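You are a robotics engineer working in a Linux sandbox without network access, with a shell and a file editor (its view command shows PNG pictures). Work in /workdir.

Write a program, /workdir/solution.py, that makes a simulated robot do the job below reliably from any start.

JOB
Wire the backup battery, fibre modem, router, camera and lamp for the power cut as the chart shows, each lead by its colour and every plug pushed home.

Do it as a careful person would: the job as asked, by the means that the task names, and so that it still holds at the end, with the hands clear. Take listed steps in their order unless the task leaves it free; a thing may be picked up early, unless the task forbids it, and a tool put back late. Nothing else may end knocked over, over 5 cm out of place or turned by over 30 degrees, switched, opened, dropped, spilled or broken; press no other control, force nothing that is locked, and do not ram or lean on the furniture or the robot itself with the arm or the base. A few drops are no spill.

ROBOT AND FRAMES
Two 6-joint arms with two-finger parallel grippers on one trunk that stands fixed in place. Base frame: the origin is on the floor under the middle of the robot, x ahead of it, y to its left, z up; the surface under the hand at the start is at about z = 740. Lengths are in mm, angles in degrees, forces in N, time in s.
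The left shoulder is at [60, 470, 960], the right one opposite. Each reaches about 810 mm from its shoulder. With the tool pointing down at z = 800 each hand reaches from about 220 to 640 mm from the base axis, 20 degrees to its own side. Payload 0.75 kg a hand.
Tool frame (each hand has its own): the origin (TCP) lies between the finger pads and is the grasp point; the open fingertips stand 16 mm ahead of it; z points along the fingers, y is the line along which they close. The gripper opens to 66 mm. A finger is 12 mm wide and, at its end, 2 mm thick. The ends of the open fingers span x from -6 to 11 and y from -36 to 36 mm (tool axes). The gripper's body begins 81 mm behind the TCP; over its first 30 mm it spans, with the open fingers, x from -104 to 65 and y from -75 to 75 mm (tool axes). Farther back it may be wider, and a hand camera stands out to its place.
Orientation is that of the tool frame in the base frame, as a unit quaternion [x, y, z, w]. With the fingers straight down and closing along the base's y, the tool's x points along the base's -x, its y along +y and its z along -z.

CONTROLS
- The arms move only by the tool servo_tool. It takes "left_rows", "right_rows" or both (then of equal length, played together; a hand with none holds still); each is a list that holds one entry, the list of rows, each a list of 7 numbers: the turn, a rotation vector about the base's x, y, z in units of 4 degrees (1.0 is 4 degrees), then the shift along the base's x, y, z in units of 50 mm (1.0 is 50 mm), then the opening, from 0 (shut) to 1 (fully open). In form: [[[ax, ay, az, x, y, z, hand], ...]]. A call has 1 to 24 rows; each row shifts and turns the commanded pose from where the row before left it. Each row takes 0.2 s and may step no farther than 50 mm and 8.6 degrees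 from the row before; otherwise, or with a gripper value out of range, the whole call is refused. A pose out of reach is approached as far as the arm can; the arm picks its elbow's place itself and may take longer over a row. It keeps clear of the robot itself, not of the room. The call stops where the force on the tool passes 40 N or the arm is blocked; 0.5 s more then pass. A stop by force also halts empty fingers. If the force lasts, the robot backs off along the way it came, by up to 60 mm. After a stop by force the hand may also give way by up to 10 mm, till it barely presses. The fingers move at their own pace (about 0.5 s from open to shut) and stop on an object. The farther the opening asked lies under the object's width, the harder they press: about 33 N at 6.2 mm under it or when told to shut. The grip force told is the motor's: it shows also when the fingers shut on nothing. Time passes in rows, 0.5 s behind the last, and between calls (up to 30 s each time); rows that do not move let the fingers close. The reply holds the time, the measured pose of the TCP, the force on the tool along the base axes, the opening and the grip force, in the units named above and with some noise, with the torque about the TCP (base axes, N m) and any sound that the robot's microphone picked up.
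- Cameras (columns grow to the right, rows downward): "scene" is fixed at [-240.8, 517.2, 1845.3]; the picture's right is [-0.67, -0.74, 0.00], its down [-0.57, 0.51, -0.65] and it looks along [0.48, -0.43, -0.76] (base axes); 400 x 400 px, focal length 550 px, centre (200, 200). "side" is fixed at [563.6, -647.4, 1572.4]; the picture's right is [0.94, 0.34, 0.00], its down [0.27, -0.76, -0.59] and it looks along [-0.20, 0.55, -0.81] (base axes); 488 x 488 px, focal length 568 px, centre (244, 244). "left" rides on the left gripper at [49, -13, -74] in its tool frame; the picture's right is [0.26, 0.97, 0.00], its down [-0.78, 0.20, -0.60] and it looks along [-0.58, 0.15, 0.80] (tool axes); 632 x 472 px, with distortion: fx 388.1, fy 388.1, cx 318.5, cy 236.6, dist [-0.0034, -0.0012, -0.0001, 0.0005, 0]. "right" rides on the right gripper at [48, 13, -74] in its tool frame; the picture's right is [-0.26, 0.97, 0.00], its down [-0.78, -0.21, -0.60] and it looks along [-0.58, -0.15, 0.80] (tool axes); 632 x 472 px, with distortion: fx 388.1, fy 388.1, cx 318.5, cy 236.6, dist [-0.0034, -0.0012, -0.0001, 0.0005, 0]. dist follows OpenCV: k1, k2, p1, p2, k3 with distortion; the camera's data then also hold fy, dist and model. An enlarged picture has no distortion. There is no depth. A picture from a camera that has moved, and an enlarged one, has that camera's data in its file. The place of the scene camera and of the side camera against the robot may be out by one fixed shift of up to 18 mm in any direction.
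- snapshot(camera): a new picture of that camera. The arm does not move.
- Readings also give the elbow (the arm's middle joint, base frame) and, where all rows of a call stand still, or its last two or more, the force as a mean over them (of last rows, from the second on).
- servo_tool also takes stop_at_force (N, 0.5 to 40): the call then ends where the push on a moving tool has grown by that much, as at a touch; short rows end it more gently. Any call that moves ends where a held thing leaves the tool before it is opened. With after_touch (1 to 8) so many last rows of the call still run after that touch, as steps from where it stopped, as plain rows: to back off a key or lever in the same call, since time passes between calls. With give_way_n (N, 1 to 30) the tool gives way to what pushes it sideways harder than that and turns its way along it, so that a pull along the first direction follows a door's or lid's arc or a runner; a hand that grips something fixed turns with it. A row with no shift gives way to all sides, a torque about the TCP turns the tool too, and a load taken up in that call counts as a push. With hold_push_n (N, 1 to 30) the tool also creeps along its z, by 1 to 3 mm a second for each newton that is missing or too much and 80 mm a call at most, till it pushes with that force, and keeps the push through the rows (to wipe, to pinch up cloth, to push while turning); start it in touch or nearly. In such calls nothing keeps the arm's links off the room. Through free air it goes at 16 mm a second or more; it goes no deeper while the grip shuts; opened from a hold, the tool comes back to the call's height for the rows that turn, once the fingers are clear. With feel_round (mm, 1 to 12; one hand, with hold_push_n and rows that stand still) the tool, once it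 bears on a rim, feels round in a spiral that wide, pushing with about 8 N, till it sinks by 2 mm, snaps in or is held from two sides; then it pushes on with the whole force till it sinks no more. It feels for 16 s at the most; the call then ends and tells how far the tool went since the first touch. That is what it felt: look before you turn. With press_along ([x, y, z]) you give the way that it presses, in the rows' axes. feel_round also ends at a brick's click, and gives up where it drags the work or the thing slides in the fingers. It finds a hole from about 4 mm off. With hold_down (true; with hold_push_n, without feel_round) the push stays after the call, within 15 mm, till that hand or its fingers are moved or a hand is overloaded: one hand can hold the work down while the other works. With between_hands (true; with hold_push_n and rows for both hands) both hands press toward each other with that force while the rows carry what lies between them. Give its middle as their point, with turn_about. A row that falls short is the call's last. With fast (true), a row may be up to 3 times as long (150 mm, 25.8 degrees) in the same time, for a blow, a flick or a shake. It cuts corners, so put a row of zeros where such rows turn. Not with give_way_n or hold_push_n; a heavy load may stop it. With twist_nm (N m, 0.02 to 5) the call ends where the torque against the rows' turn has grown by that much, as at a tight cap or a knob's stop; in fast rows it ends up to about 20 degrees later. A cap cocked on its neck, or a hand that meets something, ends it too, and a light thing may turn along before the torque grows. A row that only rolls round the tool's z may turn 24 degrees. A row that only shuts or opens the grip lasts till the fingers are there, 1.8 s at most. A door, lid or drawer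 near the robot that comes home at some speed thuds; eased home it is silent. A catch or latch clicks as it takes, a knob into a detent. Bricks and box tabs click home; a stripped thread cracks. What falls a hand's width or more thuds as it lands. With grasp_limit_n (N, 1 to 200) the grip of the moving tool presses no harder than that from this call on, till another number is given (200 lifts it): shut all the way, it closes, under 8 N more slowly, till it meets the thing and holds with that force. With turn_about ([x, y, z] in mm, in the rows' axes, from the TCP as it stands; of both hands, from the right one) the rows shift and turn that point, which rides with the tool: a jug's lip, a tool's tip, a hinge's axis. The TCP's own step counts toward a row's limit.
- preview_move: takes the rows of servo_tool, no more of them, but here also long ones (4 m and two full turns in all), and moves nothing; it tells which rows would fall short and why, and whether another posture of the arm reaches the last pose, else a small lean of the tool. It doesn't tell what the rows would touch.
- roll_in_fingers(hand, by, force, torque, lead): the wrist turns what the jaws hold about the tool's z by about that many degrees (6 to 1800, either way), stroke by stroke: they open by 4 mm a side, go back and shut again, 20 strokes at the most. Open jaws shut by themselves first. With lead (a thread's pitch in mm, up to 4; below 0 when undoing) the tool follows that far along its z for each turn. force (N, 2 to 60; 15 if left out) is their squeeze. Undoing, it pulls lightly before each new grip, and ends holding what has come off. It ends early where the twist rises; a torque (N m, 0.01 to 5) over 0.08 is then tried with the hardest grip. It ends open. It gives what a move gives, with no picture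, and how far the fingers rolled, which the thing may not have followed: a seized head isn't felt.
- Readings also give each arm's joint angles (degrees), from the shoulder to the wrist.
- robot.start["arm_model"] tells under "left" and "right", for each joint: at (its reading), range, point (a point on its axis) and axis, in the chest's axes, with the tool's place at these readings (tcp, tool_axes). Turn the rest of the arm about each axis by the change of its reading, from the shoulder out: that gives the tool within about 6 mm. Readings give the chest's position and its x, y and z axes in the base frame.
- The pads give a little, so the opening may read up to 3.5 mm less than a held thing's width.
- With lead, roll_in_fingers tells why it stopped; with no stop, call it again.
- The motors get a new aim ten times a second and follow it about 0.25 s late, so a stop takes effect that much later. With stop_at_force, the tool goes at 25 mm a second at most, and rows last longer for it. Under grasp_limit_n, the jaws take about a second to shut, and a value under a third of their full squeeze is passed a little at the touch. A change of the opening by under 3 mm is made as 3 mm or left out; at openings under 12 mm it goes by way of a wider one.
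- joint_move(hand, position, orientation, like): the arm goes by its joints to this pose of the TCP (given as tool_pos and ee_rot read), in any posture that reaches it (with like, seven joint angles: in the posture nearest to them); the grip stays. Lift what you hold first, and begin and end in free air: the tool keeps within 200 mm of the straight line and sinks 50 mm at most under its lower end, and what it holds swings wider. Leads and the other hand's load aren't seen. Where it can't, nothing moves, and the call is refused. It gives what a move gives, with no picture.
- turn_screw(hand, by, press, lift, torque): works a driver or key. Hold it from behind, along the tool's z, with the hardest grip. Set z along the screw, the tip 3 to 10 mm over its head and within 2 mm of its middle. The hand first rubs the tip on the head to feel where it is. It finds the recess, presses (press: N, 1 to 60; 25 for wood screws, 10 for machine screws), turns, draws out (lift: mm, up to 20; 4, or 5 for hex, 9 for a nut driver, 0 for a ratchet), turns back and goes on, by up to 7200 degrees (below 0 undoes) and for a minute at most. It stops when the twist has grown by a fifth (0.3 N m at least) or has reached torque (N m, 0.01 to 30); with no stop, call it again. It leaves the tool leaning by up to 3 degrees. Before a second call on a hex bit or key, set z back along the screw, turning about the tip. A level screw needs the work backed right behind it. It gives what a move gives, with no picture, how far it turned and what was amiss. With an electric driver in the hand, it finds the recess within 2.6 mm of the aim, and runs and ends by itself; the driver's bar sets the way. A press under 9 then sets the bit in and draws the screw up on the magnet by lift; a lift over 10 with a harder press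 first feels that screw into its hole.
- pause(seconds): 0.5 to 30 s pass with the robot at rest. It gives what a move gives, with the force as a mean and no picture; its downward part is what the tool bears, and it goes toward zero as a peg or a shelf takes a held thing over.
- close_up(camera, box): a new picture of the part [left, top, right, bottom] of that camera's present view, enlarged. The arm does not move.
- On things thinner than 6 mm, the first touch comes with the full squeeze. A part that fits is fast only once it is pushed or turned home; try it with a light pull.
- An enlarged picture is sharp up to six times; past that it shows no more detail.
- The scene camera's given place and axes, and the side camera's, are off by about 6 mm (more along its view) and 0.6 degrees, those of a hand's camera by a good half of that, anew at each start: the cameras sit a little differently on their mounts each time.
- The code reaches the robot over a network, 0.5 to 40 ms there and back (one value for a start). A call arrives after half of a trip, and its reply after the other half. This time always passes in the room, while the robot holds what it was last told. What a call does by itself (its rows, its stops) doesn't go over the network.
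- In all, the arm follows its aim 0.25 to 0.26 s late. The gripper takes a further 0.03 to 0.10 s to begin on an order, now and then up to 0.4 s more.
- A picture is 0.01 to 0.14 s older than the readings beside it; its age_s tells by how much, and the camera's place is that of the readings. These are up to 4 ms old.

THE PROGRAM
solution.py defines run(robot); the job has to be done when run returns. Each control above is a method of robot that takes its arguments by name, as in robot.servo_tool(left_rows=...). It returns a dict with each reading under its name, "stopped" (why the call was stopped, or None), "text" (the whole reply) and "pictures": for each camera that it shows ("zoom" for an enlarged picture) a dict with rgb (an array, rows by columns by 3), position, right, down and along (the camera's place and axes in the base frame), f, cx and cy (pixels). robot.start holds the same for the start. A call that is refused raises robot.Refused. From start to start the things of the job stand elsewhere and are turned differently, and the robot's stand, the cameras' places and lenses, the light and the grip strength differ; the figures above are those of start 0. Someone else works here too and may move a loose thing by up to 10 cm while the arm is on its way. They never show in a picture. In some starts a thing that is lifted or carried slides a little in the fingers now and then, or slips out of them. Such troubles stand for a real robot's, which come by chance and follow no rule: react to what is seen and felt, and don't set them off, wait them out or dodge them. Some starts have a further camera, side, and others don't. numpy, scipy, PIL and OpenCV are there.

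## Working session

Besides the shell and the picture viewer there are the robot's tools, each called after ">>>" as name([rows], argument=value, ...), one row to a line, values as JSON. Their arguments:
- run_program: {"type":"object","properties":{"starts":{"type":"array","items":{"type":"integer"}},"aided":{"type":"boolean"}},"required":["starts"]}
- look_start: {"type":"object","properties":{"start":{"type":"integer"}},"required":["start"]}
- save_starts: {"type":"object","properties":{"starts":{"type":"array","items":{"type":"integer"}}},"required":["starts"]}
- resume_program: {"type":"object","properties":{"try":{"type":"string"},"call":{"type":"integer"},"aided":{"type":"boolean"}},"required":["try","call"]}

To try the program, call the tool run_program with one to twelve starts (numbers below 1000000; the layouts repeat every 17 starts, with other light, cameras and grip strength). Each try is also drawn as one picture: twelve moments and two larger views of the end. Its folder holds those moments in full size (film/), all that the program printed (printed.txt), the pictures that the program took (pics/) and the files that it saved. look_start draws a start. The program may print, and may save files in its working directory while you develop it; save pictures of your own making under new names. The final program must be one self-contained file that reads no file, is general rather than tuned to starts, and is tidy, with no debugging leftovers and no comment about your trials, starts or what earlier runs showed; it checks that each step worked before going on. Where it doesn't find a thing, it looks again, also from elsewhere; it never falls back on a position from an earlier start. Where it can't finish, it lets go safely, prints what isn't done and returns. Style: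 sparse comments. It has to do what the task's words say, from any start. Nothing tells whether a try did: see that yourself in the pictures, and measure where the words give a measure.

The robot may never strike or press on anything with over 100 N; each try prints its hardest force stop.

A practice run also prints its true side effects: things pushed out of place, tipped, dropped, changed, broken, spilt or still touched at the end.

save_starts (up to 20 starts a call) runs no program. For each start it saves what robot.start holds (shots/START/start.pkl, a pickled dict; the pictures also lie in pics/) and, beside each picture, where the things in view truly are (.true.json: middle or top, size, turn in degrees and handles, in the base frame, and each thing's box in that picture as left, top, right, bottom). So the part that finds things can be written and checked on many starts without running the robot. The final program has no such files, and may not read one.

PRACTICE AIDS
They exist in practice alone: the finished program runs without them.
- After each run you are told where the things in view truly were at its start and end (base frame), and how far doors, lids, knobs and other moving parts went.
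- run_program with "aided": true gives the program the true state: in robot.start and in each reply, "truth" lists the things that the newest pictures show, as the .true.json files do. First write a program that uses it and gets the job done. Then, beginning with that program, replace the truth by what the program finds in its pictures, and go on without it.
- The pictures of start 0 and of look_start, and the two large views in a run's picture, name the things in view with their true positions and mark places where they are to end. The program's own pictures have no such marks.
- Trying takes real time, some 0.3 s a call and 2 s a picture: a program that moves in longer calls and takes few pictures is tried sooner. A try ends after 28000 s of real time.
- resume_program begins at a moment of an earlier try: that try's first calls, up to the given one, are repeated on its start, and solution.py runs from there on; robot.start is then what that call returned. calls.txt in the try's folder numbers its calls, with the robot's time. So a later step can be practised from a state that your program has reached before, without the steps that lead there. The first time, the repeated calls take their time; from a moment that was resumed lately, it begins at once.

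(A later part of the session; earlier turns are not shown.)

>>> run_program(starts=[90,91,92,93,94,95,96,97,98,99,100,101])

```text
start 90: the program ran to its end; ended at 1567 s after 1041 calls; force stops 0; side effects: none; picture: runs/071_start90/film.png
truly, at the start (base frame, mm): yellow lead middle [484.0, 171.0, 743.0]; yellow plug middle [472.0, 354.0, 746.0], turned 7.0 degrees; yellow plug middle [472.0, -13.0, 746.0], turned 176.0 degrees; white lead middle [500.0, -178.0, 743.0]; white plug middle [520.0, 23.0, 745.0], turned -9.0 degrees; white plug middle [484.0, -377.0, 744.0], turned 174.0 degrees; black lead middle [463.0, 121.0, 744.0]; black plug middle [433.0, 321.0, 746.0], turned 2.0 degrees; black plug middle [471.0, -79.0, 746.0], turned 170.0 degrees; green lead middle [431.0, -64.0, 743.0]; green plug middle [381.0, 157.0, 745.0], turned 12.0 degrees; green plug middle [471.0, -284.0, 744.0], turned -170.0 degrees; red lead middle [353.0, 31.0, 744.0]; red plug middle [356.0, 278.0, 746.0], turned -3.0 degrees; red plug middle [302.0, -207.0, 746.0], turned 151.0 degrees; blue lead middle [326.0, -53.0, 743.0]
truly, at the end (base frame, mm): yellow lead middle [435.0, 329.0, 762.0]; yellow plug middle [528.0, 261.0, 780.0], turned -89.0 degrees; yellow plug middle [529.0, 398.0, 780.0], turned -90.0 degrees; white lead middle [430.0, -96.0, 762.0]; white plug middle [527.0, -8.0, 780.0], turned 90.0 degrees; white plug middle [527.0, -183.0, 780.0], turned 90.0 degrees; black lead middle [429.0, 125.0, 761.0]; black plug middle [528.0, 38.0, 780.0], turned -90.0 degrees; black plug middle [528.0, 215.0, 780.0], turned -90.0 degrees; green lead middle [422.0, -165.0, 759.0]; green plug middle [526.0, -54.0, 780.0],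 turned -89.0 degrees; green plug middle [527.0, -278.0, 780.0], turned -91.0 degrees; red lead middle [414.0, 219.0, 758.0]; red plug middle [527.0, 352.0, 780.0], turned -89.0 degrees; red plug middle [527.0, 84.0, 780.0], turned -91.0 degrees; blue lead middle [409.0, 17.0, 759.0]

start 91: the program ran to its end; ended at 1838 s after 1213 calls; force stops 0; side effects: none; picture: runs/071_start91/film.png
truly, at the start (base frame, mm): yellow lead middle [367.0, -42.0, 744.0]; yellow plug middle [309.0, 133.0, 746.0], turned 10.0 degrees; yellow plug middle [430.0, -215.0, 746.0], turned -165.0 degrees; white lead middle [453.0, -283.0, 743.0]; white plug middle [452.0, -81.0, 745.0], turned 0.0 degrees; white plug middle [451.0, -482.0, 744.0], turned 180.0 degrees; black lead middle [389.0, -87.0, 744.0]; black plug middle [378.0, 115.0, 746.0], turned 10.0 degrees; black plug middle [403.0, -288.0, 746.0], turned -165.0 degrees; green lead middle [360.0, -223.0, 744.0]; green plug middle [466.0, -28.0, 745.0], turned -42.0 degrees; green plug middle [308.0, -439.0, 744.0], turned 171.0 degrees; red lead middle [280.0, 32.0, 743.0]; red plug middle [320.0, 277.0, 746.0], turned -10.0 degrees; red plug middle [238.0, -213.0, 746.0], turned 170.0 degrees; blue lead middle [322.0, -24.0, 743.0]
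truly, at the end (base frame, mm): yellow lead middle [385.0, 176.0, 761.0]; yellow plug middle [479.0, 248.0, 780.0], turned -90.0 degrees; white lead middle [380.0, -246.0, 759.0]; white plug middle [477.0, -158.0, 780.0], turned -91.0 degrees; white plug middle [477.0, -333.0, 779.0], turned -90.0 degrees; black lead middle [378.0, -24.0, 762.0]; black plug middle [476.0, 65.0, 780.0], turned 90.0 degrees; black plug middle [477.0, -112.0, 780.0], turned 90.0 degrees; green lead middle [372.0, -313.0, 758.0]; green plug middle [477.0, -204.0, 780.0], turned -91.0 degrees; green plug middle [477.0, -428.0, 780.0], turned -91.0 degrees; red lead middle [364.0, 70.0, 759.0]; red plug middle [477.0, 202.0, 780.0], turned -89.0 degrees; red plug middle [477.0, -66.0, 779.0], turned -89.0 degrees; blue lead middle [359.0, -133.0, 758.0]; blue plug middle [479.0, -287.0, 780.0], turned -90.0 degrees

start 92: the program ran to its end; ended at 1910 s after 1241 calls; force stops 0; side effects: none; picture: runs/071_start92/film.png
truly, at the start (base frame, mm): yellow lead middle [419.0, 41.0, 743.0]; yellow plug middle [415.0, 225.0, 746.0], turned 1.0 degrees; yellow plug middle [422.0, -144.0, 746.0], turned -179.0 degrees; white lead middle [334.0, -65.0, 745.0]; white plug middle [383.0, 131.0, 745.0], turned -16.0 degrees; white plug middle [285.0, -258.0, 744.0], turned 167.0 degrees; black lead middle [347.0, 25.0, 745.0]; black plug middle [333.0, 227.0, 746.0], turned 4.0 degrees; black plug middle [361.0, -178.0, 746.0], turned -176.0 degrees; green lead middle [335.0, -205.0, 743.0]; green plug middle [312.0, 16.0, 745.0], turned -6.0 degrees; green plug middle [327.0, -423.0, 744.0], turned 165.0 degrees; red lead middle [377.0, -74.0, 743.0]; red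 plug middle [322.0, 167.0, 746.0], turned 8.0 degrees; red plug middle [427.0, -318.0, 746.0], turned -167.0 degrees; blue lead middle [266.0, -74.0, 743.0]
truly, at the end (base frame, mm): yellow lead middle [386.0, 229.0, 761.0]; yellow plug middle [479.0, 298.0, 780.0], turned -90.0 degrees; yellow plug middle [478.0, 161.0, 780.0], turned -90.0 degrees; white lead middle [381.0, -196.0, 759.0]; white plug middle [477.0, -108.0, 780.0], turned -91.0 degrees; white plug middle [477.0, -283.0, 780.0], turned -90.0 degrees; black lead middle [378.0, 26.0, 763.0]; black plug middle [477.0, 115.0, 780.0], turned -90.0 degrees; black plug middle [477.0, -62.0, 780.0], turned -90.0 degrees; green lead middle [372.0, -266.0, 759.0]; green plug middle [477.0, -154.0, 780.0], turned -90.0 degrees; green plug middle [476.0, -378.0, 780.0], turned -91.0 degrees; red lead middle [366.0, 109.0, 756.0]; red plug middle [477.0, -16.0, 780.0], turned -91.0 degrees; red plug middle [477.0, 252.0, 780.0], turned -89.0 degrees; blue lead middle [359.0, -83.0, 758.0]

start 93: the program ran to its end; ended at 2013 s after 1312 calls; force stops 0; side effects: none; picture: runs/071_start93/film.png
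truly, at the start (base frame, mm): yellow lead middle [427.0, 127.0, 743.0]; yellow plug middle [428.0, 312.0, 746.0], turned -1.0 degrees; yellow plug middle [424.0, -58.0, 746.0], turned 179.0 degrees; white lead middle [403.0, -219.0, 744.0]; white plug middle [394.0, -17.0, 745.0], turned 1.0 degrees; white plug middle [415.0, -419.0, 744.0], turned -176.0 degrees; black lead middle [367.0, -3.0, 744.0]; black plug middle [324.0, 195.0, 746.0], turned 6.0 degrees; black plug middle [418.0, -199.0, 746.0], turned -169.0 degrees; green lead middle [295.0, -200.0, 743.0]; green plug middle [317.0, 25.0, 745.0], turned -6.0 degrees; green plug middle [273.0, -424.0, 744.0], turned 174.0 degrees; red lead middle [337.0, -40.0, 743.0]; red plug middle [380.0, 204.0, 746.0], turned -8.0 degrees; red plug middle [304.0, -286.0, 746.0], turned 170.0 degrees; blue lead middle [262.0, 33.0, 743.0]
truly, at the end (base frame, mm): yellow lead middle [387.0, 219.0, 764.0]; yellow plug middle [479.0, 161.0, 780.0], turned -89.0 degrees; yellow plug middle [479.0, 298.0, 780.0], turned -89.0 degrees; white lead middle [380.0, -195.0, 760.0]; white plug middle [476.0, -108.0, 780.0], turned -91.0 degrees; white plug middle [477.0, -283.0, 780.0], turned -91.0 degrees; black lead middle [378.0, 22.0, 761.0]; black plug middle [477.0, -62.0, 780.0], turned -90.0 degrees; black plug middle [477.0, 115.0, 780.0], turned -89.0 degrees; green lead middle [372.0, -265.0, 759.0]; green plug middle [477.0, -154.0, 780.0], turned -90.0 degrees; green plug middle [476.0, -378.0, 780.0], turned -90.0 degrees; red lead middle [365.0, 118.0, 758.0]; red plug middle [478.0, -16.0, 780.0], turned -90.0 degrees; red plug middle [478.0, 252.0, 780.0], turned -90.0 degrees; blue lead middle [360.0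, -82.0, 759.0]

start 94: the program ran to its end; ended at 1552 s after 1014 calls; force stops 0; side effects: none; picture: runs/071_start94/film.png
truly, at the start (base frame, mm): yellow lead middle [480.0, 76.0, 744.0]; yellow plug middle [443.0, 257.0, 746.0], turned 8.0 degrees; yellow plug middle [518.0, -105.0, 746.0], turned -169.0 degrees; white lead middle [424.0, -137.0, 743.0]; white plug middle [422.0, 65.0, 745.0], turned 0.0 degrees; white plug middle [424.0, -336.0, 744.0], turned -180.0 degrees; black lead middle [490.0, 30.0, 743.0]; black plug middle [503.0, 231.0, 746.0], turned 1.0 degrees; black plug middle [468.0, -171.0, 746.0], turned -175.0 degrees; green lead middle [357.0, -31.0, 743.0]; green plug middle [357.0, 195.0, 745.0], turned -2.0 degrees; green plug middle [364.0, -255.0, 744.0], turned -179.0 degrees; red lead middle [356.0, 118.0, 743.0]; red plug middle [299.0, 359.0, 746.0], turned 11.0 degrees; red plug middle [406.0, -125.0, 746.0], turned -174.0 degrees; blue lead middle [309.0, -120.0, 743.0]
truly, at the end (base frame, mm): yellow lead middle [437.0, 274.0, 760.0]; yellow plug middle [529.0, 348.0, 780.0], turned -91.0 degrees; yellow plug middle [529.0, 211.0, 780.0], turned -90.0 degrees; white lead middle [431.0, -147.0, 760.0]; white plug middle [527.0, -58.0, 780.0], turned -91.0 degrees; white plug middle [527.0, -233.0, 780.0], turned -89.0 degrees; black lead middle [428.0, 71.0, 761.0]; black plug middle [527.0, -12.0, 780.0], turned -90.0 degrees; black plug middle [527.0, 165.0, 780.0], turned -90.0 degrees; green lead middle [422.0, -215.0, 759.0]; green plug middle [527.0, -104.0, 780.0], turned -89.0 degrees; green plug middle [527.0, -328.0, 780.0], turned -90.0 degrees; red lead middle [415.0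, 170.0, 758.0]; red plug middle [527.0, 34.0, 780.0], turned -90.0 degrees; red plug middle [527.0, 302.0, 780.0], turned -91.0 degrees; blue lead middle [409.0, -32.0, 759.0]

start 95: the program ran to its end; ended at 1612 s after 1059 calls; force stops 1, the hardest at 41 N; side effects: none; picture: runs/071_start95/film.png
truly, at the start (base frame, mm): yellow lead middle [472.0, 30.0, 743.0]; yellow plug middle [459.0, 215.0, 746.0], turned 4.0 degrees; yellow plug middle [482.0, -154.0, 746.0], turned -176.0 degrees; white lead middle [501.0, -273.0, 743.0]; white plug middle [507.0, -71.0, 745.0], turned -2.0 degrees; white plug middle [493.0, -473.0, 744.0], turned 178.0 degrees; black lead middle [426.0, -143.0, 743.0]; black plug middle [429.0, 61.0, 746.0], turned -2.0 degrees; black plug middle [420.0, -346.0, 746.0], turned 179.0 degrees; green lead middle [401.0, -245.0, 743.0]; green plug middle [390.0, -19.0, 745.0], turned 0.0 degrees; green plug middle [423.0, -469.0, 744.0], turned -172.0 degrees; red lead middle [366.0, -53.0, 743.0]; red plug middle [403.0, 193.0, 746.0], turned -9.0 degrees; red plug middle [326.0, -298.0, 746.0], turned 171.0 degrees; blue lead middle [330.0, -96.0, 743.0]
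truly, at the end (base frame, mm): yellow lead middle [436.0, 128.0, 761.0]; yellow plug middle [528.0, 198.0, 780.0], turned -90.0 degrees; yellow plug middle [529.0, 61.0, 780.0], turned -89.0 degrees; white lead middle [430.0, -296.0, 759.0]; white plug middle [527.0, -208.0, 780.0], turned -91.0 degrees; white plug middle [526.0, -384.0, 779.0], turned -89.0 degrees; black lead middle [428.0, -77.0, 761.0]; black plug middle [528.0, 15.0, 780.0], turned 90.0 degrees; black plug middle [527.0, -162.0, 780.0], turned -90.0 degrees; green lead middle [422.0, -365.0, 758.0]; green plug middle [527.0, -254.0, 780.0], turned -89.0 degrees; green plug middle [526.0, -478.0, 779.0], turned -91.0 degrees; red lead middle [415.0, 14.0, 759.0]; red plug middle [528.0, -116.0, 780.0], turned -90.0 degrees; red plug middle [528.0, 152.0, 780.0], turned -90.0 degrees; blue lead middle [409.0, -185.0, 759.0]

start 96: the program ran to its end; ended at 1897 s after 1192 calls; force stops 0; side effects: none; picture: runs/071_start96/film.png
truly, at the start (base frame, mm): yellow lead middle [390.0, -30.0, 744.0]; yellow plug middle [392.0, 154.0, 746.0], turned -5.0 degrees; yellow plug middle [425.0, -210.0, 747.0], turned -160.0 degrees; white lead middle [403.0, -324.0, 743.0]; white plug middle [407.0, -122.0, 745.0], turned 1.0 degrees; white plug middle [396.0, -523.0, 744.0], turned 179.0 degrees; black lead middle [309.0, -91.0, 746.0]; black plug middle [345.0, 105.0, 746.0], turned -19.0 degrees; black plug middle [329.0, -291.0, 746.0], turned -168.0 degrees; green lead middle [305.0, -269.0, 743.0]; green plug middle [349.0, -47.0, 745.0], turned -14.0 degrees; green plug middle [267.0, -490.0, 744.0], turned 173.0 degrees; red lead middle [306.0, -36.0,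 743.0]; red plug middle [261.0, 209.0, 746.0], turned 11.0 degrees; red plug middle [362.0, -278.0, 746.0], turned -169.0 degrees; blue lead middle [293.0, -126.0, 744.0]
truly, at the end (base frame, mm): yellow lead middle [335.0, 127.0, 761.0]; yellow plug middle [429.0, 61.0, 780.0], turned -89.0 degrees; yellow plug middle [429.0, 198.0, 780.0], turned -90.0 degrees; white lead middle [330.0, -296.0, 759.0]; white plug middle [427.0, -208.0, 780.0], turned -90.0 degrees; white plug middle [427.0, -383.0, 779.0], turned -90.0 degrees; black lead middle [327.0, -74.0, 763.0]; black plug middle [428.0, -162.0, 780.0], turned -90.0 degrees; black plug middle [427.0, 15.0, 780.0], turned -90.0 degrees; green lead middle [321.0, -362.0, 758.0]; green plug middle [426.0, -254.0, 780.0], turned -91.0 degrees; green plug middle [426.0, -477.0, 779.0], turned -93.0 degrees; red lead middle [315.0, 8.0, 757.0]; red plug middle [427.0, -116.0, 780.0], turned -90.0 degrees; red plug middle [428.0, 152.0, 780.0], turned -92.0 degrees; blue lead middle [308.0, -183.0, 758.0]

start 97: the program ran to its end; ended at 1752 s after 1122 calls; force stops 0; side effects: none; picture: runs/071_start97/film.png
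truly, at the start (base frame, mm): yellow lead middle [490.0, 189.0, 743.0]; yellow plug middle [474.0, 373.0, 746.0], turned 5.0 degrees; yellow plug middle [504.0, 4.0, 746.0], turned -175.0 degrees; white lead middle [473.0, -22.0, 743.0]; white plug middle [445.0, 178.0, 745.0], turned 9.0 degrees; white plug middle [498.0, -220.0, 744.0], turned -172.0 degrees; black lead middle [439.0, 67.0, 747.0]; black plug middle [495.0, 262.0, 746.0], turned -15.0 degrees; black plug middle [382.0, -127.0, 746.0], turned 169.0 degrees; green lead middle [461.0, -105.0, 743.0]; green plug middle [443.0, 120.0, 745.0], turned 10.0 degrees; green plug middle [471.0, -329.0, 744.0], turned -176.0 degrees; red lead middle [436.0, 95.0, 745.0]; red plug middle [382.0, 337.0, 746.0], turned 11.0 degrees; red plug middle [475.0, -149.0, 746.0], turned 176.0 degrees; blue lead middle [302.0, -75.0, 743.0]
truly, at the end (base frame, mm): yellow lead middle [435.0, 279.0, 761.0]; yellow plug middle [529.0, 211.0, 780.0], turned -90.0 degrees; yellow plug middle [529.0, 348.0, 780.0], turned -90.0 degrees; white lead middle [430.0, -146.0, 759.0]; white plug middle [527.0, -58.0, 780.0], turned -90.0 degrees; white plug middle [527.0, -233.0, 779.0], turned -90.0 degrees; black lead middle [428.0, 76.0, 765.0]; black plug middle [528.0, -12.0, 780.0], turned 90.0 degrees; black plug middle [527.0, 165.0, 781.0], turned 91.0 degrees; green lead middle [422.0, -215.0, 759.0]; green plug middle [526.0, -104.0, 780.0], turned -90.0 degrees; green plug middle [527.0, -328.0, 780.0], turned -91.0 degrees; red lead middle [414.0, 170.0, 758.0]; red plug middle [527.0, 34.0, 780.0], turned -89.0 degrees; red plug middle [528.0, 302.0, 780.0], turned -90.0 degrees; blue lead middle [410.0,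 -33.0, 758.0]

start 98: the program ran to its end; ended at 1843 s after 1165 calls; force stops 0; side effects: none; picture: runs/071_start98/film.png
truly, at the start (base frame, mm): yellow lead middle [444.0, -15.0, 743.0]; yellow plug middle [452.0, 169.0, 746.0], turned -5.0 degrees; yellow plug middle [456.0, -199.0, 746.0], turned -171.0 degrees; white lead middle [441.0, -231.0, 743.0]; white plug middle [467.0, -31.0, 745.0], turned -10.0 degrees; white plug middle [423.0, -430.0, 744.0], turned 177.0 degrees; black lead middle [396.0, -130.0, 743.0]; black plug middle [340.0, 65.0, 746.0], turned 16.0 degrees; black plug middle [449.0, -327.0, 746.0], turned -165.0 degrees; green lead middle [330.0, -331.0, 743.0]; green plug middle [338.0, -105.0, 745.0], turned -2.0 degrees; green plug middle [321.0, -555.0, 744.0], turned -178.0 degrees; red lead middle [264.0, -85.0, 743.0]; red plug middle [238.0, 163.0, 746.0], turned 4.0 degrees; red plug middle [291.0, -332.0, 746.0], turned -174.0 degrees; blue lead middle [295.0, -199.0, 743.0]
truly, at the end (base frame, mm): yellow lead middle [390.0, 144.0, 761.0]; yellow plug middle [479.0, 61.0, 780.0], turned -90.0 degrees; yellow plug middle [478.0, 198.0, 781.0], turned -89.0 degrees; white lead middle [380.0, -296.0, 759.0]; white plug middle [476.0, -383.0, 779.0], turned -90.0 degrees; black lead middle [389.0, -100.0, 765.0]; black plug middle [478.0, -162.0, 780.0], turned -89.0 degrees; green lead middle [374.0, -361.0, 758.0]; green plug middle [477.0, -254.0, 780.0], turned -89.0 degrees; green plug middle [477.0, -478.0, 780.0], turned -90.0 degrees; red lead middle [364.0, 17.0, 759.0]; red plug middle [478.0, 152.0, 780.0], turned -90.0 degrees; red plug middle [476.0, -116.0, 780.0],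 turned -90.0 degrees; blue lead middle [360.0, -186.0, 757.0]; blue plug middle [479.0, -31.0, 780.0], turned -90.0 degrees; blue plug middle [479.0, -337.0, 780.0], turned -91.0 degrees

start 99: the program ran to its end; ended at 1597 s after 1053 calls; force stops 2, the hardest at 40 N; side effects: none; picture: runs/071_start99/film.png
truly, at the start (base frame, mm): yellow lead middle [433.0, 83.0, 743.0]; yellow plug middle [439.0, 268.0, 746.0], turned -2.0 degrees; yellow plug middle [424.0, -102.0, 746.0], turned 178.0 degrees; white lead middle [422.0, -236.0, 743.0]; white plug middle [385.0, -37.0, 745.0], turned 14.0 degrees; white plug middle [453.0, -433.0, 744.0], turned -171.0 degrees; black lead middle [321.0, 35.0, 744.0]; black plug middle [336.0, 238.0, 746.0], turned -4.0 degrees; black plug middle [305.0, -167.0, 746.0], turned 177.0 degrees; green lead middle [396.0, -48.0, 743.0]; green plug middle [450.0, 172.0, 745.0], turned -13.0 degrees; green plug middle [337.0, -264.0, 744.0], turned 165.0 degrees; red lead middle [323.0, 80.0, 743.0]; red plug middle [303.0, 328.0, 746.0], turned 4.0 degrees; red plug middle [341.0, -168.0, 746.0], turned -176.0 degrees; blue lead middle [269.0, -196.0, 743.0]
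truly, at the end (base frame, mm): yellow lead middle [386.0, 224.0, 762.0]; yellow plug middle [479.0, 161.0, 780.0], turned -89.0 degrees; yellow plug middle [479.0, 298.0, 780.0], turned -90.0 degrees; white lead middle [380.0, -197.0, 759.0]; white plug middle [476.0, -283.0, 779.0], turned -89.0 degrees; black lead middle [377.0, 27.0, 765.0]; black plug middle [476.0, 115.0, 780.0], turned 90.0 degrees; green lead middle [372.0, -268.0, 760.0]; green plug middle [477.0, -154.0, 780.0], turned 90.0 degrees; green plug middle [477.0, -378.0, 780.0], turned 90.0 degrees; red lead middle [365.0, 108.0, 759.0]; red plug middle [477.0, -16.0, 780.0], turned -90.0 degrees; red plug middle [478.0, 252.0, 780.0], turned 93.0 degrees; blue lead middle [359.0, -83.0, 759.0]; blue plug middle [479.0, 69.0, 780.0], turned -89.0 degrees; blue plug middle [479.0, -237.0, 780.0], turned -90.0 degrees

start 100: the program ran to its end; ended at 1730 s after 1087 calls; force stops 0; side effects: none; picture: runs/071_start100/film.png
truly, at the start (base frame, mm): yellow lead middle [399.0, 75.0, 743.0]; yellow plug middle [377.0, 259.0, 746.0], turned 5.0 degrees; yellow plug middle [435.0, -106.0, 746.0], turned -164.0 degrees; white lead middle [445.0, -214.0, 743.0]; white plug middle [448.0, -12.0, 745.0], turned -1.0 degrees; white plug middle [440.0, -414.0, 744.0], turned 179.0 degrees; black lead middle [359.0, 9.0, 744.0]; black plug middle [338.0, 211.0, 746.0], turned 2.0 degrees; black plug middle [367.0, -193.0, 746.0], turned 175.0 degrees; green lead middle [345.0, -96.0, 744.0]; green plug middle [325.0, 129.0, 745.0], turned 5.0 degrees; green plug middle [367.0, -319.0, 744.0], turned -173.0 degrees; red lead middle [340.0, -85.0, 743.0]; red plug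 middle [375.0, 159.0, 746.0], turned 0.0 degrees; red plug middle [300.0, -329.0, 746.0], turned -180.0 degrees; blue lead middle [237.0, -146.0, 743.0]
truly, at the end (base frame, mm): yellow lead middle [387.0, 178.0, 760.0]; yellow plug middle [479.0, 248.0, 780.0], turned -90.0 degrees; yellow plug middle [479.0, 111.0, 780.0], turned -89.0 degrees; white lead middle [378.0, -235.0, 767.0]; white plug middle [476.0, -159.0, 780.0], turned -89.0 degrees; white plug middle [476.0, -331.0, 780.0], turned -97.0 degrees; black lead middle [378.0, -21.0, 765.0]; black plug middle [477.0, -112.0, 781.0], turned -91.0 degrees; black plug middle [477.0, 65.0, 780.0], turned -90.0 degrees; green lead middle [372.0, -314.0, 760.0]; green plug middle [477.0, -204.0, 780.0], turned -90.0 degrees; green plug middle [477.0, -428.0, 780.0], turned -91.0 degrees; red lead middle [365.0, 68.0, 757.0]; red plug middle [477.0, -66.0, 780.0], turned -90.0 degrees; red plug middle [478.0, 202.0, 780.0], turned -90.0 degrees; blue lead middle [359.0, -138.0, 760.0]

start 101: the program ran to its end; ended at 1748 s after 1152 calls; force stops 0; side effects: none; picture: runs/071_start101/film.png
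truly, at the start (base frame, mm): yellow lead middle [495.0, 21.0, 743.0]; yellow plug middle [487.0, 206.0, 746.0], turned 1.0 degrees; yellow plug middle [503.0, -164.0, 746.0], turned -177.0 degrees; white lead middle [465.0, -277.0, 744.0]; white plug middle [518.0, -83.0, 746.0], turned -23.0 degrees; white plug middle [426.0, -473.0, 744.0], turned 170.0 degrees; black lead middle [478.0, -93.0, 745.0]; black plug middle [532.0, 102.0, 746.0], turned -9.0 degrees; black plug middle [417.0, -286.0, 746.0], turned 169.0 degrees; green lead middle [367.0, -266.0, 743.0]; green plug middle [379.0, -40.0, 745.0], turned -3.0 degrees; green plug middle [352.0, -490.0, 744.0], turned 177.0 degrees; red lead middle [460.0, -84.0, 743.0]; red plug middle [457.0, 164.0, 746.0], turned 0.0 degrees; red plug middle [465.0, -332.0, 746.0], turned -172.0 degrees; blue lead middle [346.0, -124.0, 743.0]
truly, at the end (base frame, mm): yellow lead middle [435.0, 179.0, 761.0]; yellow plug middle [529.0, 111.0, 779.0], turned -89.0 degrees; yellow plug middle [529.0, 248.0, 780.0], turned -90.0 degrees; white lead middle [431.0, -242.0, 758.0]; white plug middle [527.0, -158.0, 780.0], turned -89.0 degrees; white plug middle [527.0, -333.0, 780.0], turned -91.0 degrees; black lead middle [438.0, -48.0, 764.0]; black plug middle [526.0, 65.0, 780.0], turned -90.0 degrees; black plug middle [527.0, -112.0, 780.0], turned -89.0 degrees; green lead middle [422.0, -314.0, 759.0]; green plug middle [527.0, -204.0, 780.0], turned -90.0 degrees; green plug middle [526.0, -427.0, 780.0], turned -92.0 degrees; red lead middle [415.0, 65.0, 757.0]; red plug middle [528.0, -66.0, 780.0], turned -90.0 degrees; red plug middle [527.0, 202.0, 779.0], turned -90.0 degrees; blue lead middle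 [409.0, -132.0, 758.0]
```

```bash
cd /workdir && timeout 300 python3 sm.py 071 | cut -c1-210
```

```text
== 071_start90 w~wwy~yyg~ggb~bbrrBB t2118 calls 1041 gaps -0.9..1.2
   140 CAM whi c2 r 12,25,0;6 i88 p98 g12.0 h88 s0.4 F12 x-0.3 pull-4 h86 s0.6* F12 x5.8
== 071_start91 w~wwg~gggy~yyb~bb^bbB~BBrr t2411 calls 1213 gaps -1.3..1.1
   360 LAM gre c15 r 12,35,0;6 i92 p100 g11.8 !! 375 the right arm was held up: out of reach
    RESYNC
   724 ROU bla c35 l 12,25,0;6 UNPLUG i69 p69 g10.6 heard: pop pull-22 sh0.1 sh0.0 sh0.0 None:ROUTER12VNone
== 071_start92 yyr~rrw~wwg~ggb~bbBBBBB^BB t2436 calls 1241 gaps -1.1..1.0
   462 CAM whi c2 r 12,25,0;6 i82 p89 g11.9 h99 s0.4 F12 x-0.6 pull-4 h100 s1.0 s1.0 s0.4* F12 x5.7
   555 BAC gre c46 r 30,10,0,0.3,0,6 LAY i73 p85 g5.3 DRAWN
   716 BAC bla c47 l 42,30,0,0,0,6 LAY i57 p71 g2.9 DRAWN
   951 ROU blu c11 l 12,25,0;6 i84 !! 955 the left arm was held up: out of reach
    RESYNC !! 973 no loose plug can be taken
   990 ROU blu c13 l 9,30,0;6 i85 !! 994 the left arm was held up: out of reach
    RESYNC
   1016 ROU blu c15 l 16,20,0;6 i85 !! 1021 the left arm was held up: out of reach
    RESYNC
   1063 CAM blu c19 r 12,25,0;6 UNPLUG i66 p66 g12.8 heard: pop pull-22 sh0.0 sh0.0 sh0.0 None:CAMERALANNone
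== 071_start93 y~yy^yyy'ywwb~bbr~r'rrg~g~ggBB'B t2544 calls 1312 gaps -1.0..1.0
   131 ROU yel c2 l 12,25,0;6 i78 p93 g12.9 h97 s0.6* F12 x13.2 !! 183 no loose plug can be taken
    !! 198 no loose plug can be taken
    !! 213 no loose plug can be taken
    !! 228 no loose plug can be taken
   245 ROU yel c21 l 12,25,0;6 UNPLUG i79 p79 g12.9 heard: pop pull-25 sh0.0 sh0.0 sh0.0 None:ROUTERWANNone
   363 ROU yel c39 l 9,25,0;3 i85 ROLL -40 None
   366 ROU yel c33 l 5,10,0;3 RELAY i92 ROLL 32 0 p90 g12.9
   405 ROU yel c6 l 12,25,0;3 i89 ROLL 31 None p94 g12.9 h97 s1.0 s0.5* F12 x12.3
   797 BAC red c27 r 12,10,0,4.3,0,6 RELAY i56 !! 800 the red plug is not where it was
   1202 CAM blu c15 r 12,10,-15;6 RELAY i94 p98 g12.9
== 071_start94 yyb~bbw~wwr~rrg~g~ggBB t2062 calls 1014 gaps -0.9..1.3
   786 BAC gre c17 r 12,25,0;3 i100 ROLL -16 None p100 g16.0 h99 s0.9* F14 x9.8
== 071_start95 www'wyyb~bbg~ggr~rrBB t2071 calls 1059 gaps -1.2..1.7
   88 CAM whi c13 r 12,30,0;6 i83 !! 89 the right arm was held up: stopped in row 11 (right hand): 
    RESYNC
   163 BAC whi c16 r 12,10,-15;6 RELAY i84 p98 g16.4
   381 ROU bla c34 r 12,30,-15;6 LAY i40 p68 g10.4 DRAWN
== 071_start96 y~yyw~wwwr~rrb~bb'bg~gg'gB~BB t2599 calls 1192 gaps -1.0..1.1
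   361 CAM whi c13 r 12,20,0;6 i82 p100 g11.7 h95 !! 377 the white plug has slipped
   732 ROU bla c34 r 30,10,0,0.3,0,6 RELAY i61 p91 g5.7
   931 LAM gre c15 r 12,10,0;6 RELAY i83 p86 g11.7
== 071_start97 y~yyw~w~wwg~g~ggr~rrb~bbBB t2279 calls 1122 gaps -1.0..1.5
   465 BAC gre c39 r 30,10,-30,0.3,0,3 LAY i100 p92 g0.0 !! 477 the fingers did not shut on the sides of the green plug
== 071_start98 w~wwy~yyyb~bbg~g~gggBBrr'r t2390 calls 1165 gaps -1.1..0.9
   296 FIB yel c2 l 12,25,0;6 i85 p100 g12.9 h99 !! 312 the yellow plug has slipped
   782 LAM gre c19 r 12,35,0;6 i93 p100 g11.7 !! 797 the right arm was held up: out of reach
    RESYNC
   1057 FIB red c16 l 12,-10,15;6 RELAY i95 p100 g10.5
== 071_start99 w~wwy~yyg~g~ggr~rrbbBB t2186 calls 1053 gaps -1.2..1.6
   134 CAM whi c2 r 12,25,0;6 i81 p100 g11.9 h90 s0.8 F12 x-0.0 pull-4 h85 s0.5* F12 x5.3
   429 LAM gre c162 r 42,30,0,0,0,3 LAY i72 p77 g2.3 DRAWN
   646 BAC red c35 r 30,10,0,0.3,0,6 LAY i95 p100 g5.3 DRAWN
   694 BAC red c2 r 12,25,0;6 i97 p100 g10.6 h98 s0.9* F36 x9.9 RESYNC
== 071_start100 w~wwyyr~rrb~bbg~g~ggB~BB t2238 calls 1087 gaps -0.8..1.7
== 071_start101 bb'bw~w~wwy~yyr~rrg~g'ggB~BB t2417 calls 1152 gaps -1.2..1.2
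   139 ROU bla c29 l 42,30,-15,0,0,6 RELAY i80 p63 g2.3
   772 BAC gre c118 r 42,10,0,0,0,3 LAY i79 p100 g1.9 DRAWN
   823 BAC gre c35 r 30,10,30,0.3,0,6 RELAY i81 ROLL -88 -45 p98 g5.7
   926 LAM gre c20 r 12,40,0;6 i85 p100 g11.8 h96 s0.5* F14 x7.1 !! 964 the right arm was held up: out of reach
    !! 965 the right arm was held up: out of reach
    RESYNC
```

```bash
cd /workdir && for s in 90 91 92 93 94 95 96 97 98 99 100 101; do echo "== $s"; grep -E 'TROUBLE|CRASH|not done|NOTE|Traceback' runs/071_start$s/dbg.txt | grep -v "heard: snap'\]" | cut -c1-200; grep -c "heard: snap" runs/071_start$s/dbg.txt; done
```

```text
== 90
12
== 91
  NOTE 375 624.3 None ["right hand out of reach, approached as far as the arm can: row 9 (row 9: the arm can't take that pose from this posture; short by 5.0 mm and 0.0 degrees)"]
TROUBLE 375 the right arm was held up: out of reach
  NOTE 741 1171.3 None ['heard: pop']
13
== 92
  NOTE 955 1489.3 None ["left hand out of reach, approached as far as the arm can: row 1 (row 1: the arm would meet the robot's body; short by 5.0 mm and 0.0 degrees)"]
TROUBLE 955 the left arm was held up: out of reach
TROUBLE 973 no loose plug can be taken
  NOTE 994 1546.8 None ["left hand out of reach, approached as far as the arm can: row 1 (row 1: the arm would meet the robot's body; short by 8.0 mm and 0.0 degrees)"]
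TROUBLE 994 the left arm was held up: out of reach
  NOTE 1021 1589.3 None ["left hand out of reach, approached as far as the arm can: row 1 (row 1: the arm would meet the robot's body; short by 6.0 mm and 0.0 degrees)"]
TROUBLE 1021 the left arm was held up: out of reach
  NOTE 1080 1673.6 None ['heard: pop']
13
== 93
TROUBLE 183 no loose plug can be taken
TROUBLE 198 no loose plug can be taken
TROUBLE 213 no loose plug can be taken
TROUBLE 228 no loose plug can be taken
  NOTE 262 429.0 None ['heard: pop']
TROUBLE 800 the red plug is not where it was
13
== 94
12
== 95
  NOTE 89 189.7 stopped in row 11 (right hand): the force on the tool passed its limit at 41 N (the readings are from after the stop); the commanded pose is now the measured one ['stopped in row 11 (r
TROUBLE 89 the right arm was held up: stopped in row 11 (right hand): the force on the tool passed its limit at 41 N (the readings are from after the stop); the commanded pose is now the measured one
12
== 96
TROUBLE 377 the white plug has slipped
12
== 97
TROUBLE 477 the fingers did not shut on the sides of the green plug
12
== 98
TROUBLE 312 the yellow plug has slipped
  NOTE 797 1315.6 None ["right hand out of reach, approached as far as the arm can: row 6 (row 6: the arm can't take that pose from this posture; short by 13.0 mm and 1.0 degrees)"]
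TROUBLE 797 the right arm was held up: out of reach
12
== 99
  NOTE 734 1180.6 stopped in row 3 (right hand): the force on the tool passed its limit at 40 N (the readings are from after the stop); the commanded pose is now the measured one ['stopped in row 3 (r
  NOTE 735 1181.8 stopped in row 4 (right hand): the force on the tool passed its limit at 40 N (the readings are from after the stop); the commanded pose is now the measured one ['heard: snap', 'stop
12
== 100
12
== 101
  NOTE 964 1456.1 None ["right hand out of reach, approached as far as the arm can: row 7 (row 7: the arm can't take that pose from this posture; short by 7.0 mm and 4.0 degrees)"]
TROUBLE 964 the right arm was held up: out of reach
  NOTE 965 1457.0 None ["right hand out of reach, approached as far as the arm can: row 1 (row 1: the arm can't take that pose from this posture; short by 8.0 mm and 1.0 degrees)"]
TROUBLE 965 the right arm was held up: out of reach
12
```

View /workdir/runs/071_start100/film.png

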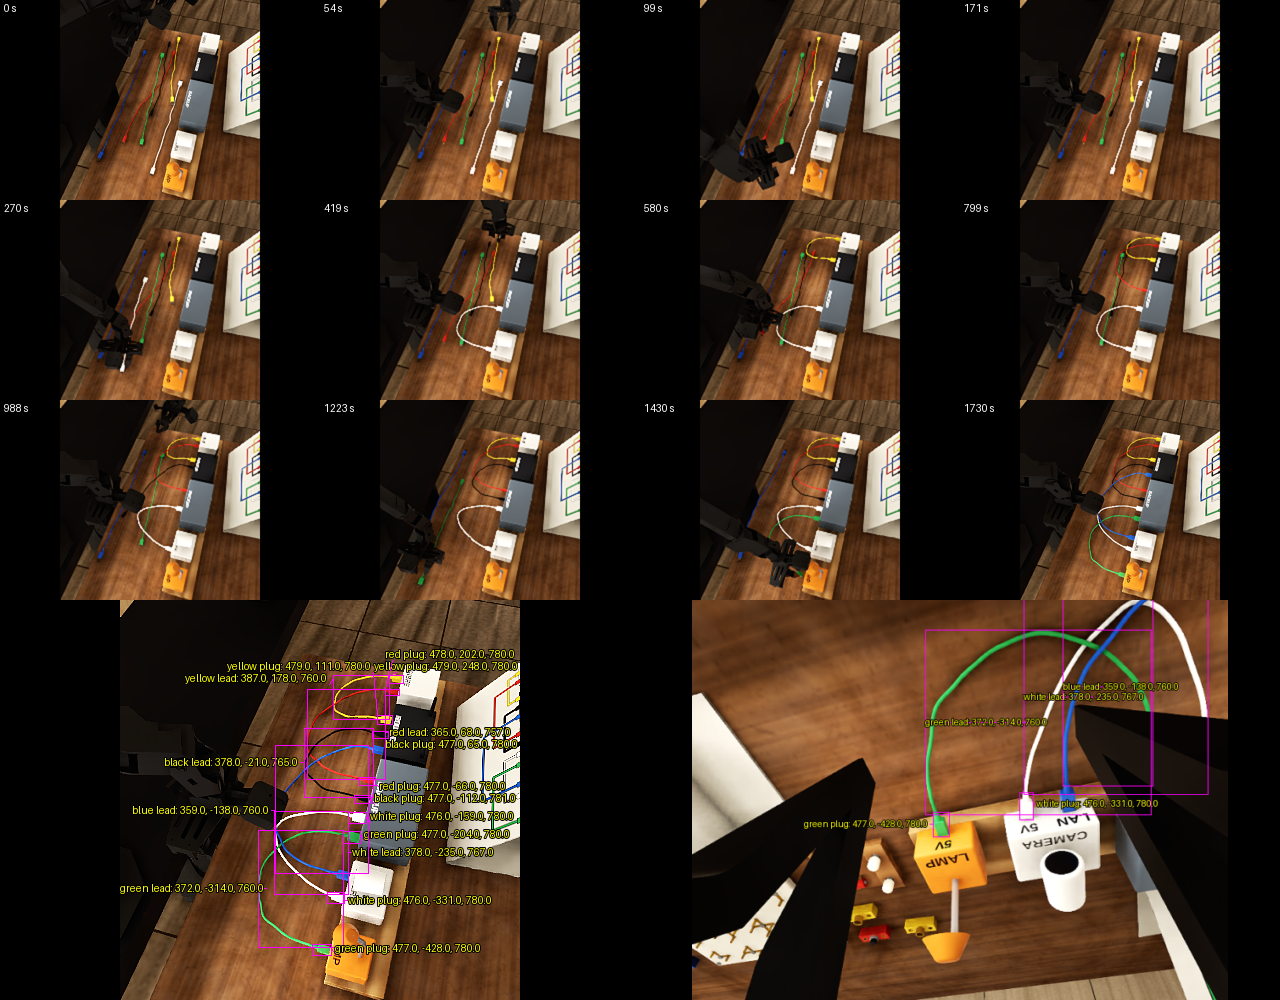

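```bash
cd /workdir && grep -n 'gap' runs/071_start100/dbg.txt | cut -c1-150; ls runs/071_start100 | head -80 | tr '\n' ' '; ls runs/071_start100/film; cat runs/071_start100/printed.txt | tail -5 | cut -c1-300
```

```text
48:   gap -0.25220085015116933 CAMERA 5V 1
73:   gap 1.326161781913341 BACKUP USB A -1
97:   gap -0.3059320633307578 FIBRE LAN -1
121:   gap -0.11928916730654214 ROUTER WAN 0
162:   gap -0.7974799991134242 FIBRE 9V 1
189:   gap -0.5341396739994605 BACKUP 9V 0
246:   gap -0.5940409302014604 ROUTER 12V 0
280:   gap -0.8671358866076443 BACKUP 12V 0
347:   gap 0.4897460055660668 BACKUP USB B 0
377:   gap -0.7955453732025582 LAMP 5V 0
419:   gap -0.09120272494153632 CAMERA LAN 0
442:   gap -0.8079340933538396 FIBRE LAN 0
444:   gap -0.827763226780527 FIBRE 9V 1
446:   gap 0.14237425207403778 ROUTER WAN 0
451:   gap 0.07603169796164877 ROUTER 12V 0
453:   gap 0.4569893829643054 ROUTER LAN 0
455:   gap 0.23540325259977055 BACKUP 9V 1
457:   gap -0.47195048892158636 BACKUP 12V 0
459:   gap 1.7042832800470948 BACKUP USB A 1
461:   gap 0.8007526477147809 BACKUP USB B 0
463:   gap 0.10940745109623141 CAMERA LAN 0
468:   gap 0.8933701398801173 CAMERA 5V -6
473:   gap -0.3302614120214368 LAMP 5V -2
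cal.pkl calls.txt chart.png ck1023.pkl ck1041.pkl ck128.pkl ck147.pkl ck183.pkl ck202.pkl ck240.pkl ck259.pkl ck296.pkl ck315.pkl ck352.pkl ck398.pkl ck416.pkl ck453.pkl ck471.pkl ck511.pkl ck573.pkl ck591.pkl ck633.pkl ck661.pkl ck710.pkl ck757.pkl ck80.pkl ck805.pkl ck824.pkl ck862.pkl ck882.pkl ck918.pkl ck966.pkl ck985.pkl dbg.txt film film.png fits0.jpg fits1.jpg fits2.jpg fits3.jpg fits4.jpg fits5.jpg fits6.jpg fits7.jpg fits8.jpg fits9.jpg log.pkl map0080.png map0128.png map0183.png map0240.png map0296.png map0352.png map0398.png map0453.png map0511.png map0573.png map0633.png map0710.png map0757.png map0805.png map0862.png map0918.png map0966.png map1023.png pics printed.txt solution.py 00_0s.png
01_54s.png
02_99s.png
03_171s.png
04_270s.png
05_419s.png
06_580s.png
07_799s.png
08_988s.png
09_1223s.png
10_1430s.png
11_1730s.png
```

```bash
cd /workdir && sed -n 400,480p runs/071_start100/dbg.txt | cut -c1-190; cat gp.py; tail -12 runs/071_start100/calls.txt | cut -c1-150
```

```text
   fit 971 v2 blue network 0.82 [ 0.07 -0.12 -0.85  0.16  1.53 -0.31] 1
   at grasp [0.01 0.17 0.34] [-0.31 -0.01 -0.05]
   grip 12.8 14
   plug at [-207.15 -419.09    6.62] in hand [-8.87  0.   17.84]
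   fit 985 v1 blue network 1.00 [ 0.08  0.25 -0.79 -0.03  0.74 -0.32] 0
   held 1.0 [ 0.08  0.19 -0.94] [-0.03  0.74 -0.32]
   socket [0.   0.39 0.14] 12.8
CHECKPOINT 985
   settled 0.25962934003684246 [-1.78 -0.12  0.23] [-0.02 -0.3  -0.18]
   push 3 [ 2.69  0.39 -0.18] [-0.2   0.08  0.01] [-6.7 -1.1  0. ] 12.8
   push 5 [ 2.97  0.42 -0.05] [-0.04  0.14  0.02] [-7.5  0.5 -0.4] 12.8
   push 7 [3.61 0.33 0.2 ] [0.11 0.17 0.1 ] [-5.6  0.7 -1.8] 12.8
   push 9 [ 6.74 -0.09  0.18] [ 0.33 -0.12 -0.13] [-7.4  0.9 -3.3] 12.8
   push 12 [8.43 0.3  0.23] [ 0.33  0.03 -0.11] [-12.1   0.   -2.2] 12.8
   push 14 [10.12  0.29  0.  ] [ 0.13 -0.12  0.06] [-13.5   1.6  -1.1] 12.8
  NOTE 1003 1620.8 None ['heard: snap']
   push 16 [12.41  0.2  -0.28] [ 0.17 -0.15  0.21] [-15.3   1.3  -2.1] 12.8
   push 0 [12.21 -0.36  0.03] [0.24 0.24 0.1 ] [-1.7 -0.8 -0.5] 12.8
   fit 1008 v1 blue network 0.79 [ 0.09 -0.12  0.01 -0.02 -0.14 -0.36] 0
   gap -0.09120272494153632 CAMERA LAN 0
CHECKPOINT 1023
   lead blue 0 [(0.9, 'network', -213.0, 189.0, 72)]
   fit 1025 v1 blue network 0.90 [ 0.53 -0.52  0.37 -0.36 -0.06 -1.52] 0
PLAN 1025 Socket(device='ROUTER', label='LAN', y=-46, kind='network', colour='blue') 12 left (12, 25, 0, 0.7, 0, 6) None
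   fit 1027 v1 blue network 1.00 [-1.21  0.22 -0.96  0.18 -1.94 -0.24] 0
   fit 1027 v2 blue network 0.81 [-0.63  0.27 -1.53 -0.75 -3.12 -0.65] 0
   at grasp [-0.6   0.32  0.47] [-0.18 -0.37 -0.25]
   grip 12.9 14
   plug at [-212.86  189.62    5.48] in hand [-7.24 -0.   17.43]
   fit 1041 v1 blue network 1.00 [ 0.98 -0.38 -0.5  -0.46  1.59  0.02] 0
   held 1.0 [ 0.97 -0.38 -0.82] [-0.46  1.59  0.02]
   socket [ 0.   -0.12 -0.03] 12.9
CHECKPOINT 1041
   settled 0.7547384327109437 [-1.12  0.36 -0.66] [ 0.04  0.1  -0.41]
   push 3 [ 2.75 -0.43  0.64] [-0.42 -0.02  0.04] [-2.7 -0.9 -0.4] 12.8
   push 5 [ 2.95 -0.5   0.77] [-0.34 -0.1  -0.05] [-8.6  5.8 -0.2] 12.8
   push 7 [ 3.64 -0.35  0.98] [-0.25 -0.12 -0.08] [-11.8   5.6   0.4] 12.8
   push 9 [ 8.   -0.39  1.27] [-0.19 -0.75 -0.82] [-11.8   4.7  -2.6] 12.8
  NOTE 1057 1691.8 None ['heard: snap']
   push 12 [12.31 -0.52  1.1 ] [-0.19 -0.5  -0.46] [-15.7   6.3  -2.9] 12.8
   push 0 [12.52 -0.3   0.67] [-0.43  0.1   0.07] [-5.6 10.8 -0.8] 12.8
   fit 1062 v1 yellow network 0.80 [ 0.81  0.21  0.13 -0.56  0.51 -0.28] 0
   gap -0.8079340933538396 FIBRE LAN 0
   fit 1064 v1 red barrel 0.85 [ 0.83 -0.18  0.02  0.02 -0.45  1.23] 0
   gap -0.827763226780527 FIBRE 9V 1
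   fit 1066 v1 yellow network 0.79 [-0.14  0.11  0.14 -0.15 -0.28 -0.17] 0
   gap 0.14237425207403778 ROUTER WAN 0
   fit 1068 v1 black barrel 0.62 [-0.08 -0.03 -0.17  0.02 -0.35  0.45] 0
   fit 1068 v1 black barrel 0.62 [ 5.91 -0.03 -0.15  0.02 -0.31  0.45] 0
   fit 1068 v1 black barrel 0.00 [ 0.  0.  0.  0. -0. -0.] 0
   fit 1068 v1 black barrel 0.00 [ 0.  0.  0.  0.  0. -0.] 0
   gap 0.07603169796164877 ROUTER 12V 0
   fit 1070 v1 blue network 0.76 [-0.46  0.17  0.29 -0.41 -0.48 -0.31] 0
   gap 0.4569893829643054 ROUTER LAN 0
   fit 1074 v1 red barrel 0.85 [-0.23  0.07  0.15 -0.01 -0.78  0.6 ] 0
   gap 0.23540325259977055 BACKUP 9V 1
   fit 1076 v1 black barrel 0.97 [ 0.47  0.25 -0.03 -0.01 -0.46  0.29] 0
   gap -0.47195048892158636 BACKUP 12V 0
   fit 1078 v1 white usb-a 0.78 [-1.7  -0.2   0.32  0.3  -0.51  0.98] 0
   gap 1.7042832800470948 BACKUP USB A 1
   fit 1080 v1 green usb-a 0.85 [-0.8   0.09  0.14  0.22 -0.16  0.12] 0
   gap 0.8007526477147809 BACKUP USB B 0
   fit 1082 v1 blue network 0.81 [-0.11  0.06  0.13  0.65  0.61 -0.11] 0
   gap 0.10940745109623141 CAMERA LAN 0
   fit 1084 v1 white usb-c 0.70 [-0.84  1.55 -0.1   0.04 -0.4  -5.92] 0
   fit 1084 v1 white usb-c 0.70 [ 5.15  1.55 -0.08  0.04 -0.42 -5.93] 0
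   fit 1084 v1 white usb-c 0.05 [-0.7   0.   -0.    0.01  0.   -0.13] 0
   fit 1084 v1 white usb-c 0.67 [-0.77 -2.09  0.14 -0.16 -0.15  4.29] 0
   gap 0.8933701398801173 CAMERA 5V -6
   fit 1086 v1 green usb-c 0.69 [ 0.34  0.42 -0.05 -0.4  -0.53 -1.65] 0
   fit 1086 v1 green usb-c 0.58 [ 3.27  0.46 -0.03 -0.01  0.01 -0.89] 0
   fit 1086 v1 green usb-c 0.11 [ 1.35  0.66 -0.06  0.03  0.11  1.09] 0
   fit 1086 v1 green usb-c 0.17 [ 1.35 -1.17  0.03 -0.02 -0.05 -2.05] 0
   gap -0.3302614120214368 LAMP 5V -2
time 2238.1385321617126 1087
import sys,pickle,cv2,numpy as np
# gp.py run cols scale calls...   montage of the pictures of these calls (or a range a-b)
run,cols,sc=sys.argv[1],int(sys.argv[2]),float(sys.argv[3])
L=pickle.load(open(f'runs/{run}/log.pkl','rb')); want=set()
for a in sys.argv[4:]:
    lo,hi=(a.split('-')*2)[:2]; want|=set(range(int(lo),int(hi)+1))
ims=[]
for n,name,kw,r in L['record']:
    if n in want and r.get('pictures'):
        for k,p in r['pictures'].items():
            im=cv2.imdecode(p['png'],1)[::-1,::-1,::-1]; im=(255*(im/255.)**.75).astype('u1')
            im=cv2.resize(im,(int(632*sc),int(472*sc)),interpolation=cv2.INTER_AREA); cv2.putText(im,f'{n} {kw["camera"]}',(4,14),0,.5,(0,255,255)); ims.append(im)
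while len(ims)%cols: ims.append(ims[0]*0)
cv2.imwrite('v/a.png',np.vstack([np.hstack(ims[i:i+cols]) for i in range(0,len(ims),cols)]))
1076 1718.5 s close_up
1077 1720.2 s servo_tool
1078 1720.2 s close_up
1079 1721.4 s servo_tool
1080 1721.4 s close_up
1081 1723.4 s servo_tool
1082 1723.4 s close_up
1083 1724.7 s servo_tool
1084 1724.7 s close_up
1085 1726.6 s servo_tool
1086 1726.6 s close_up
1087 1730.0 s servo_tool
```

```bash
cd /workdir && timeout 200 python3 gp.py 071_start100 2 0.9 1078 1082 1084 1086
```

```text
(no output)
```

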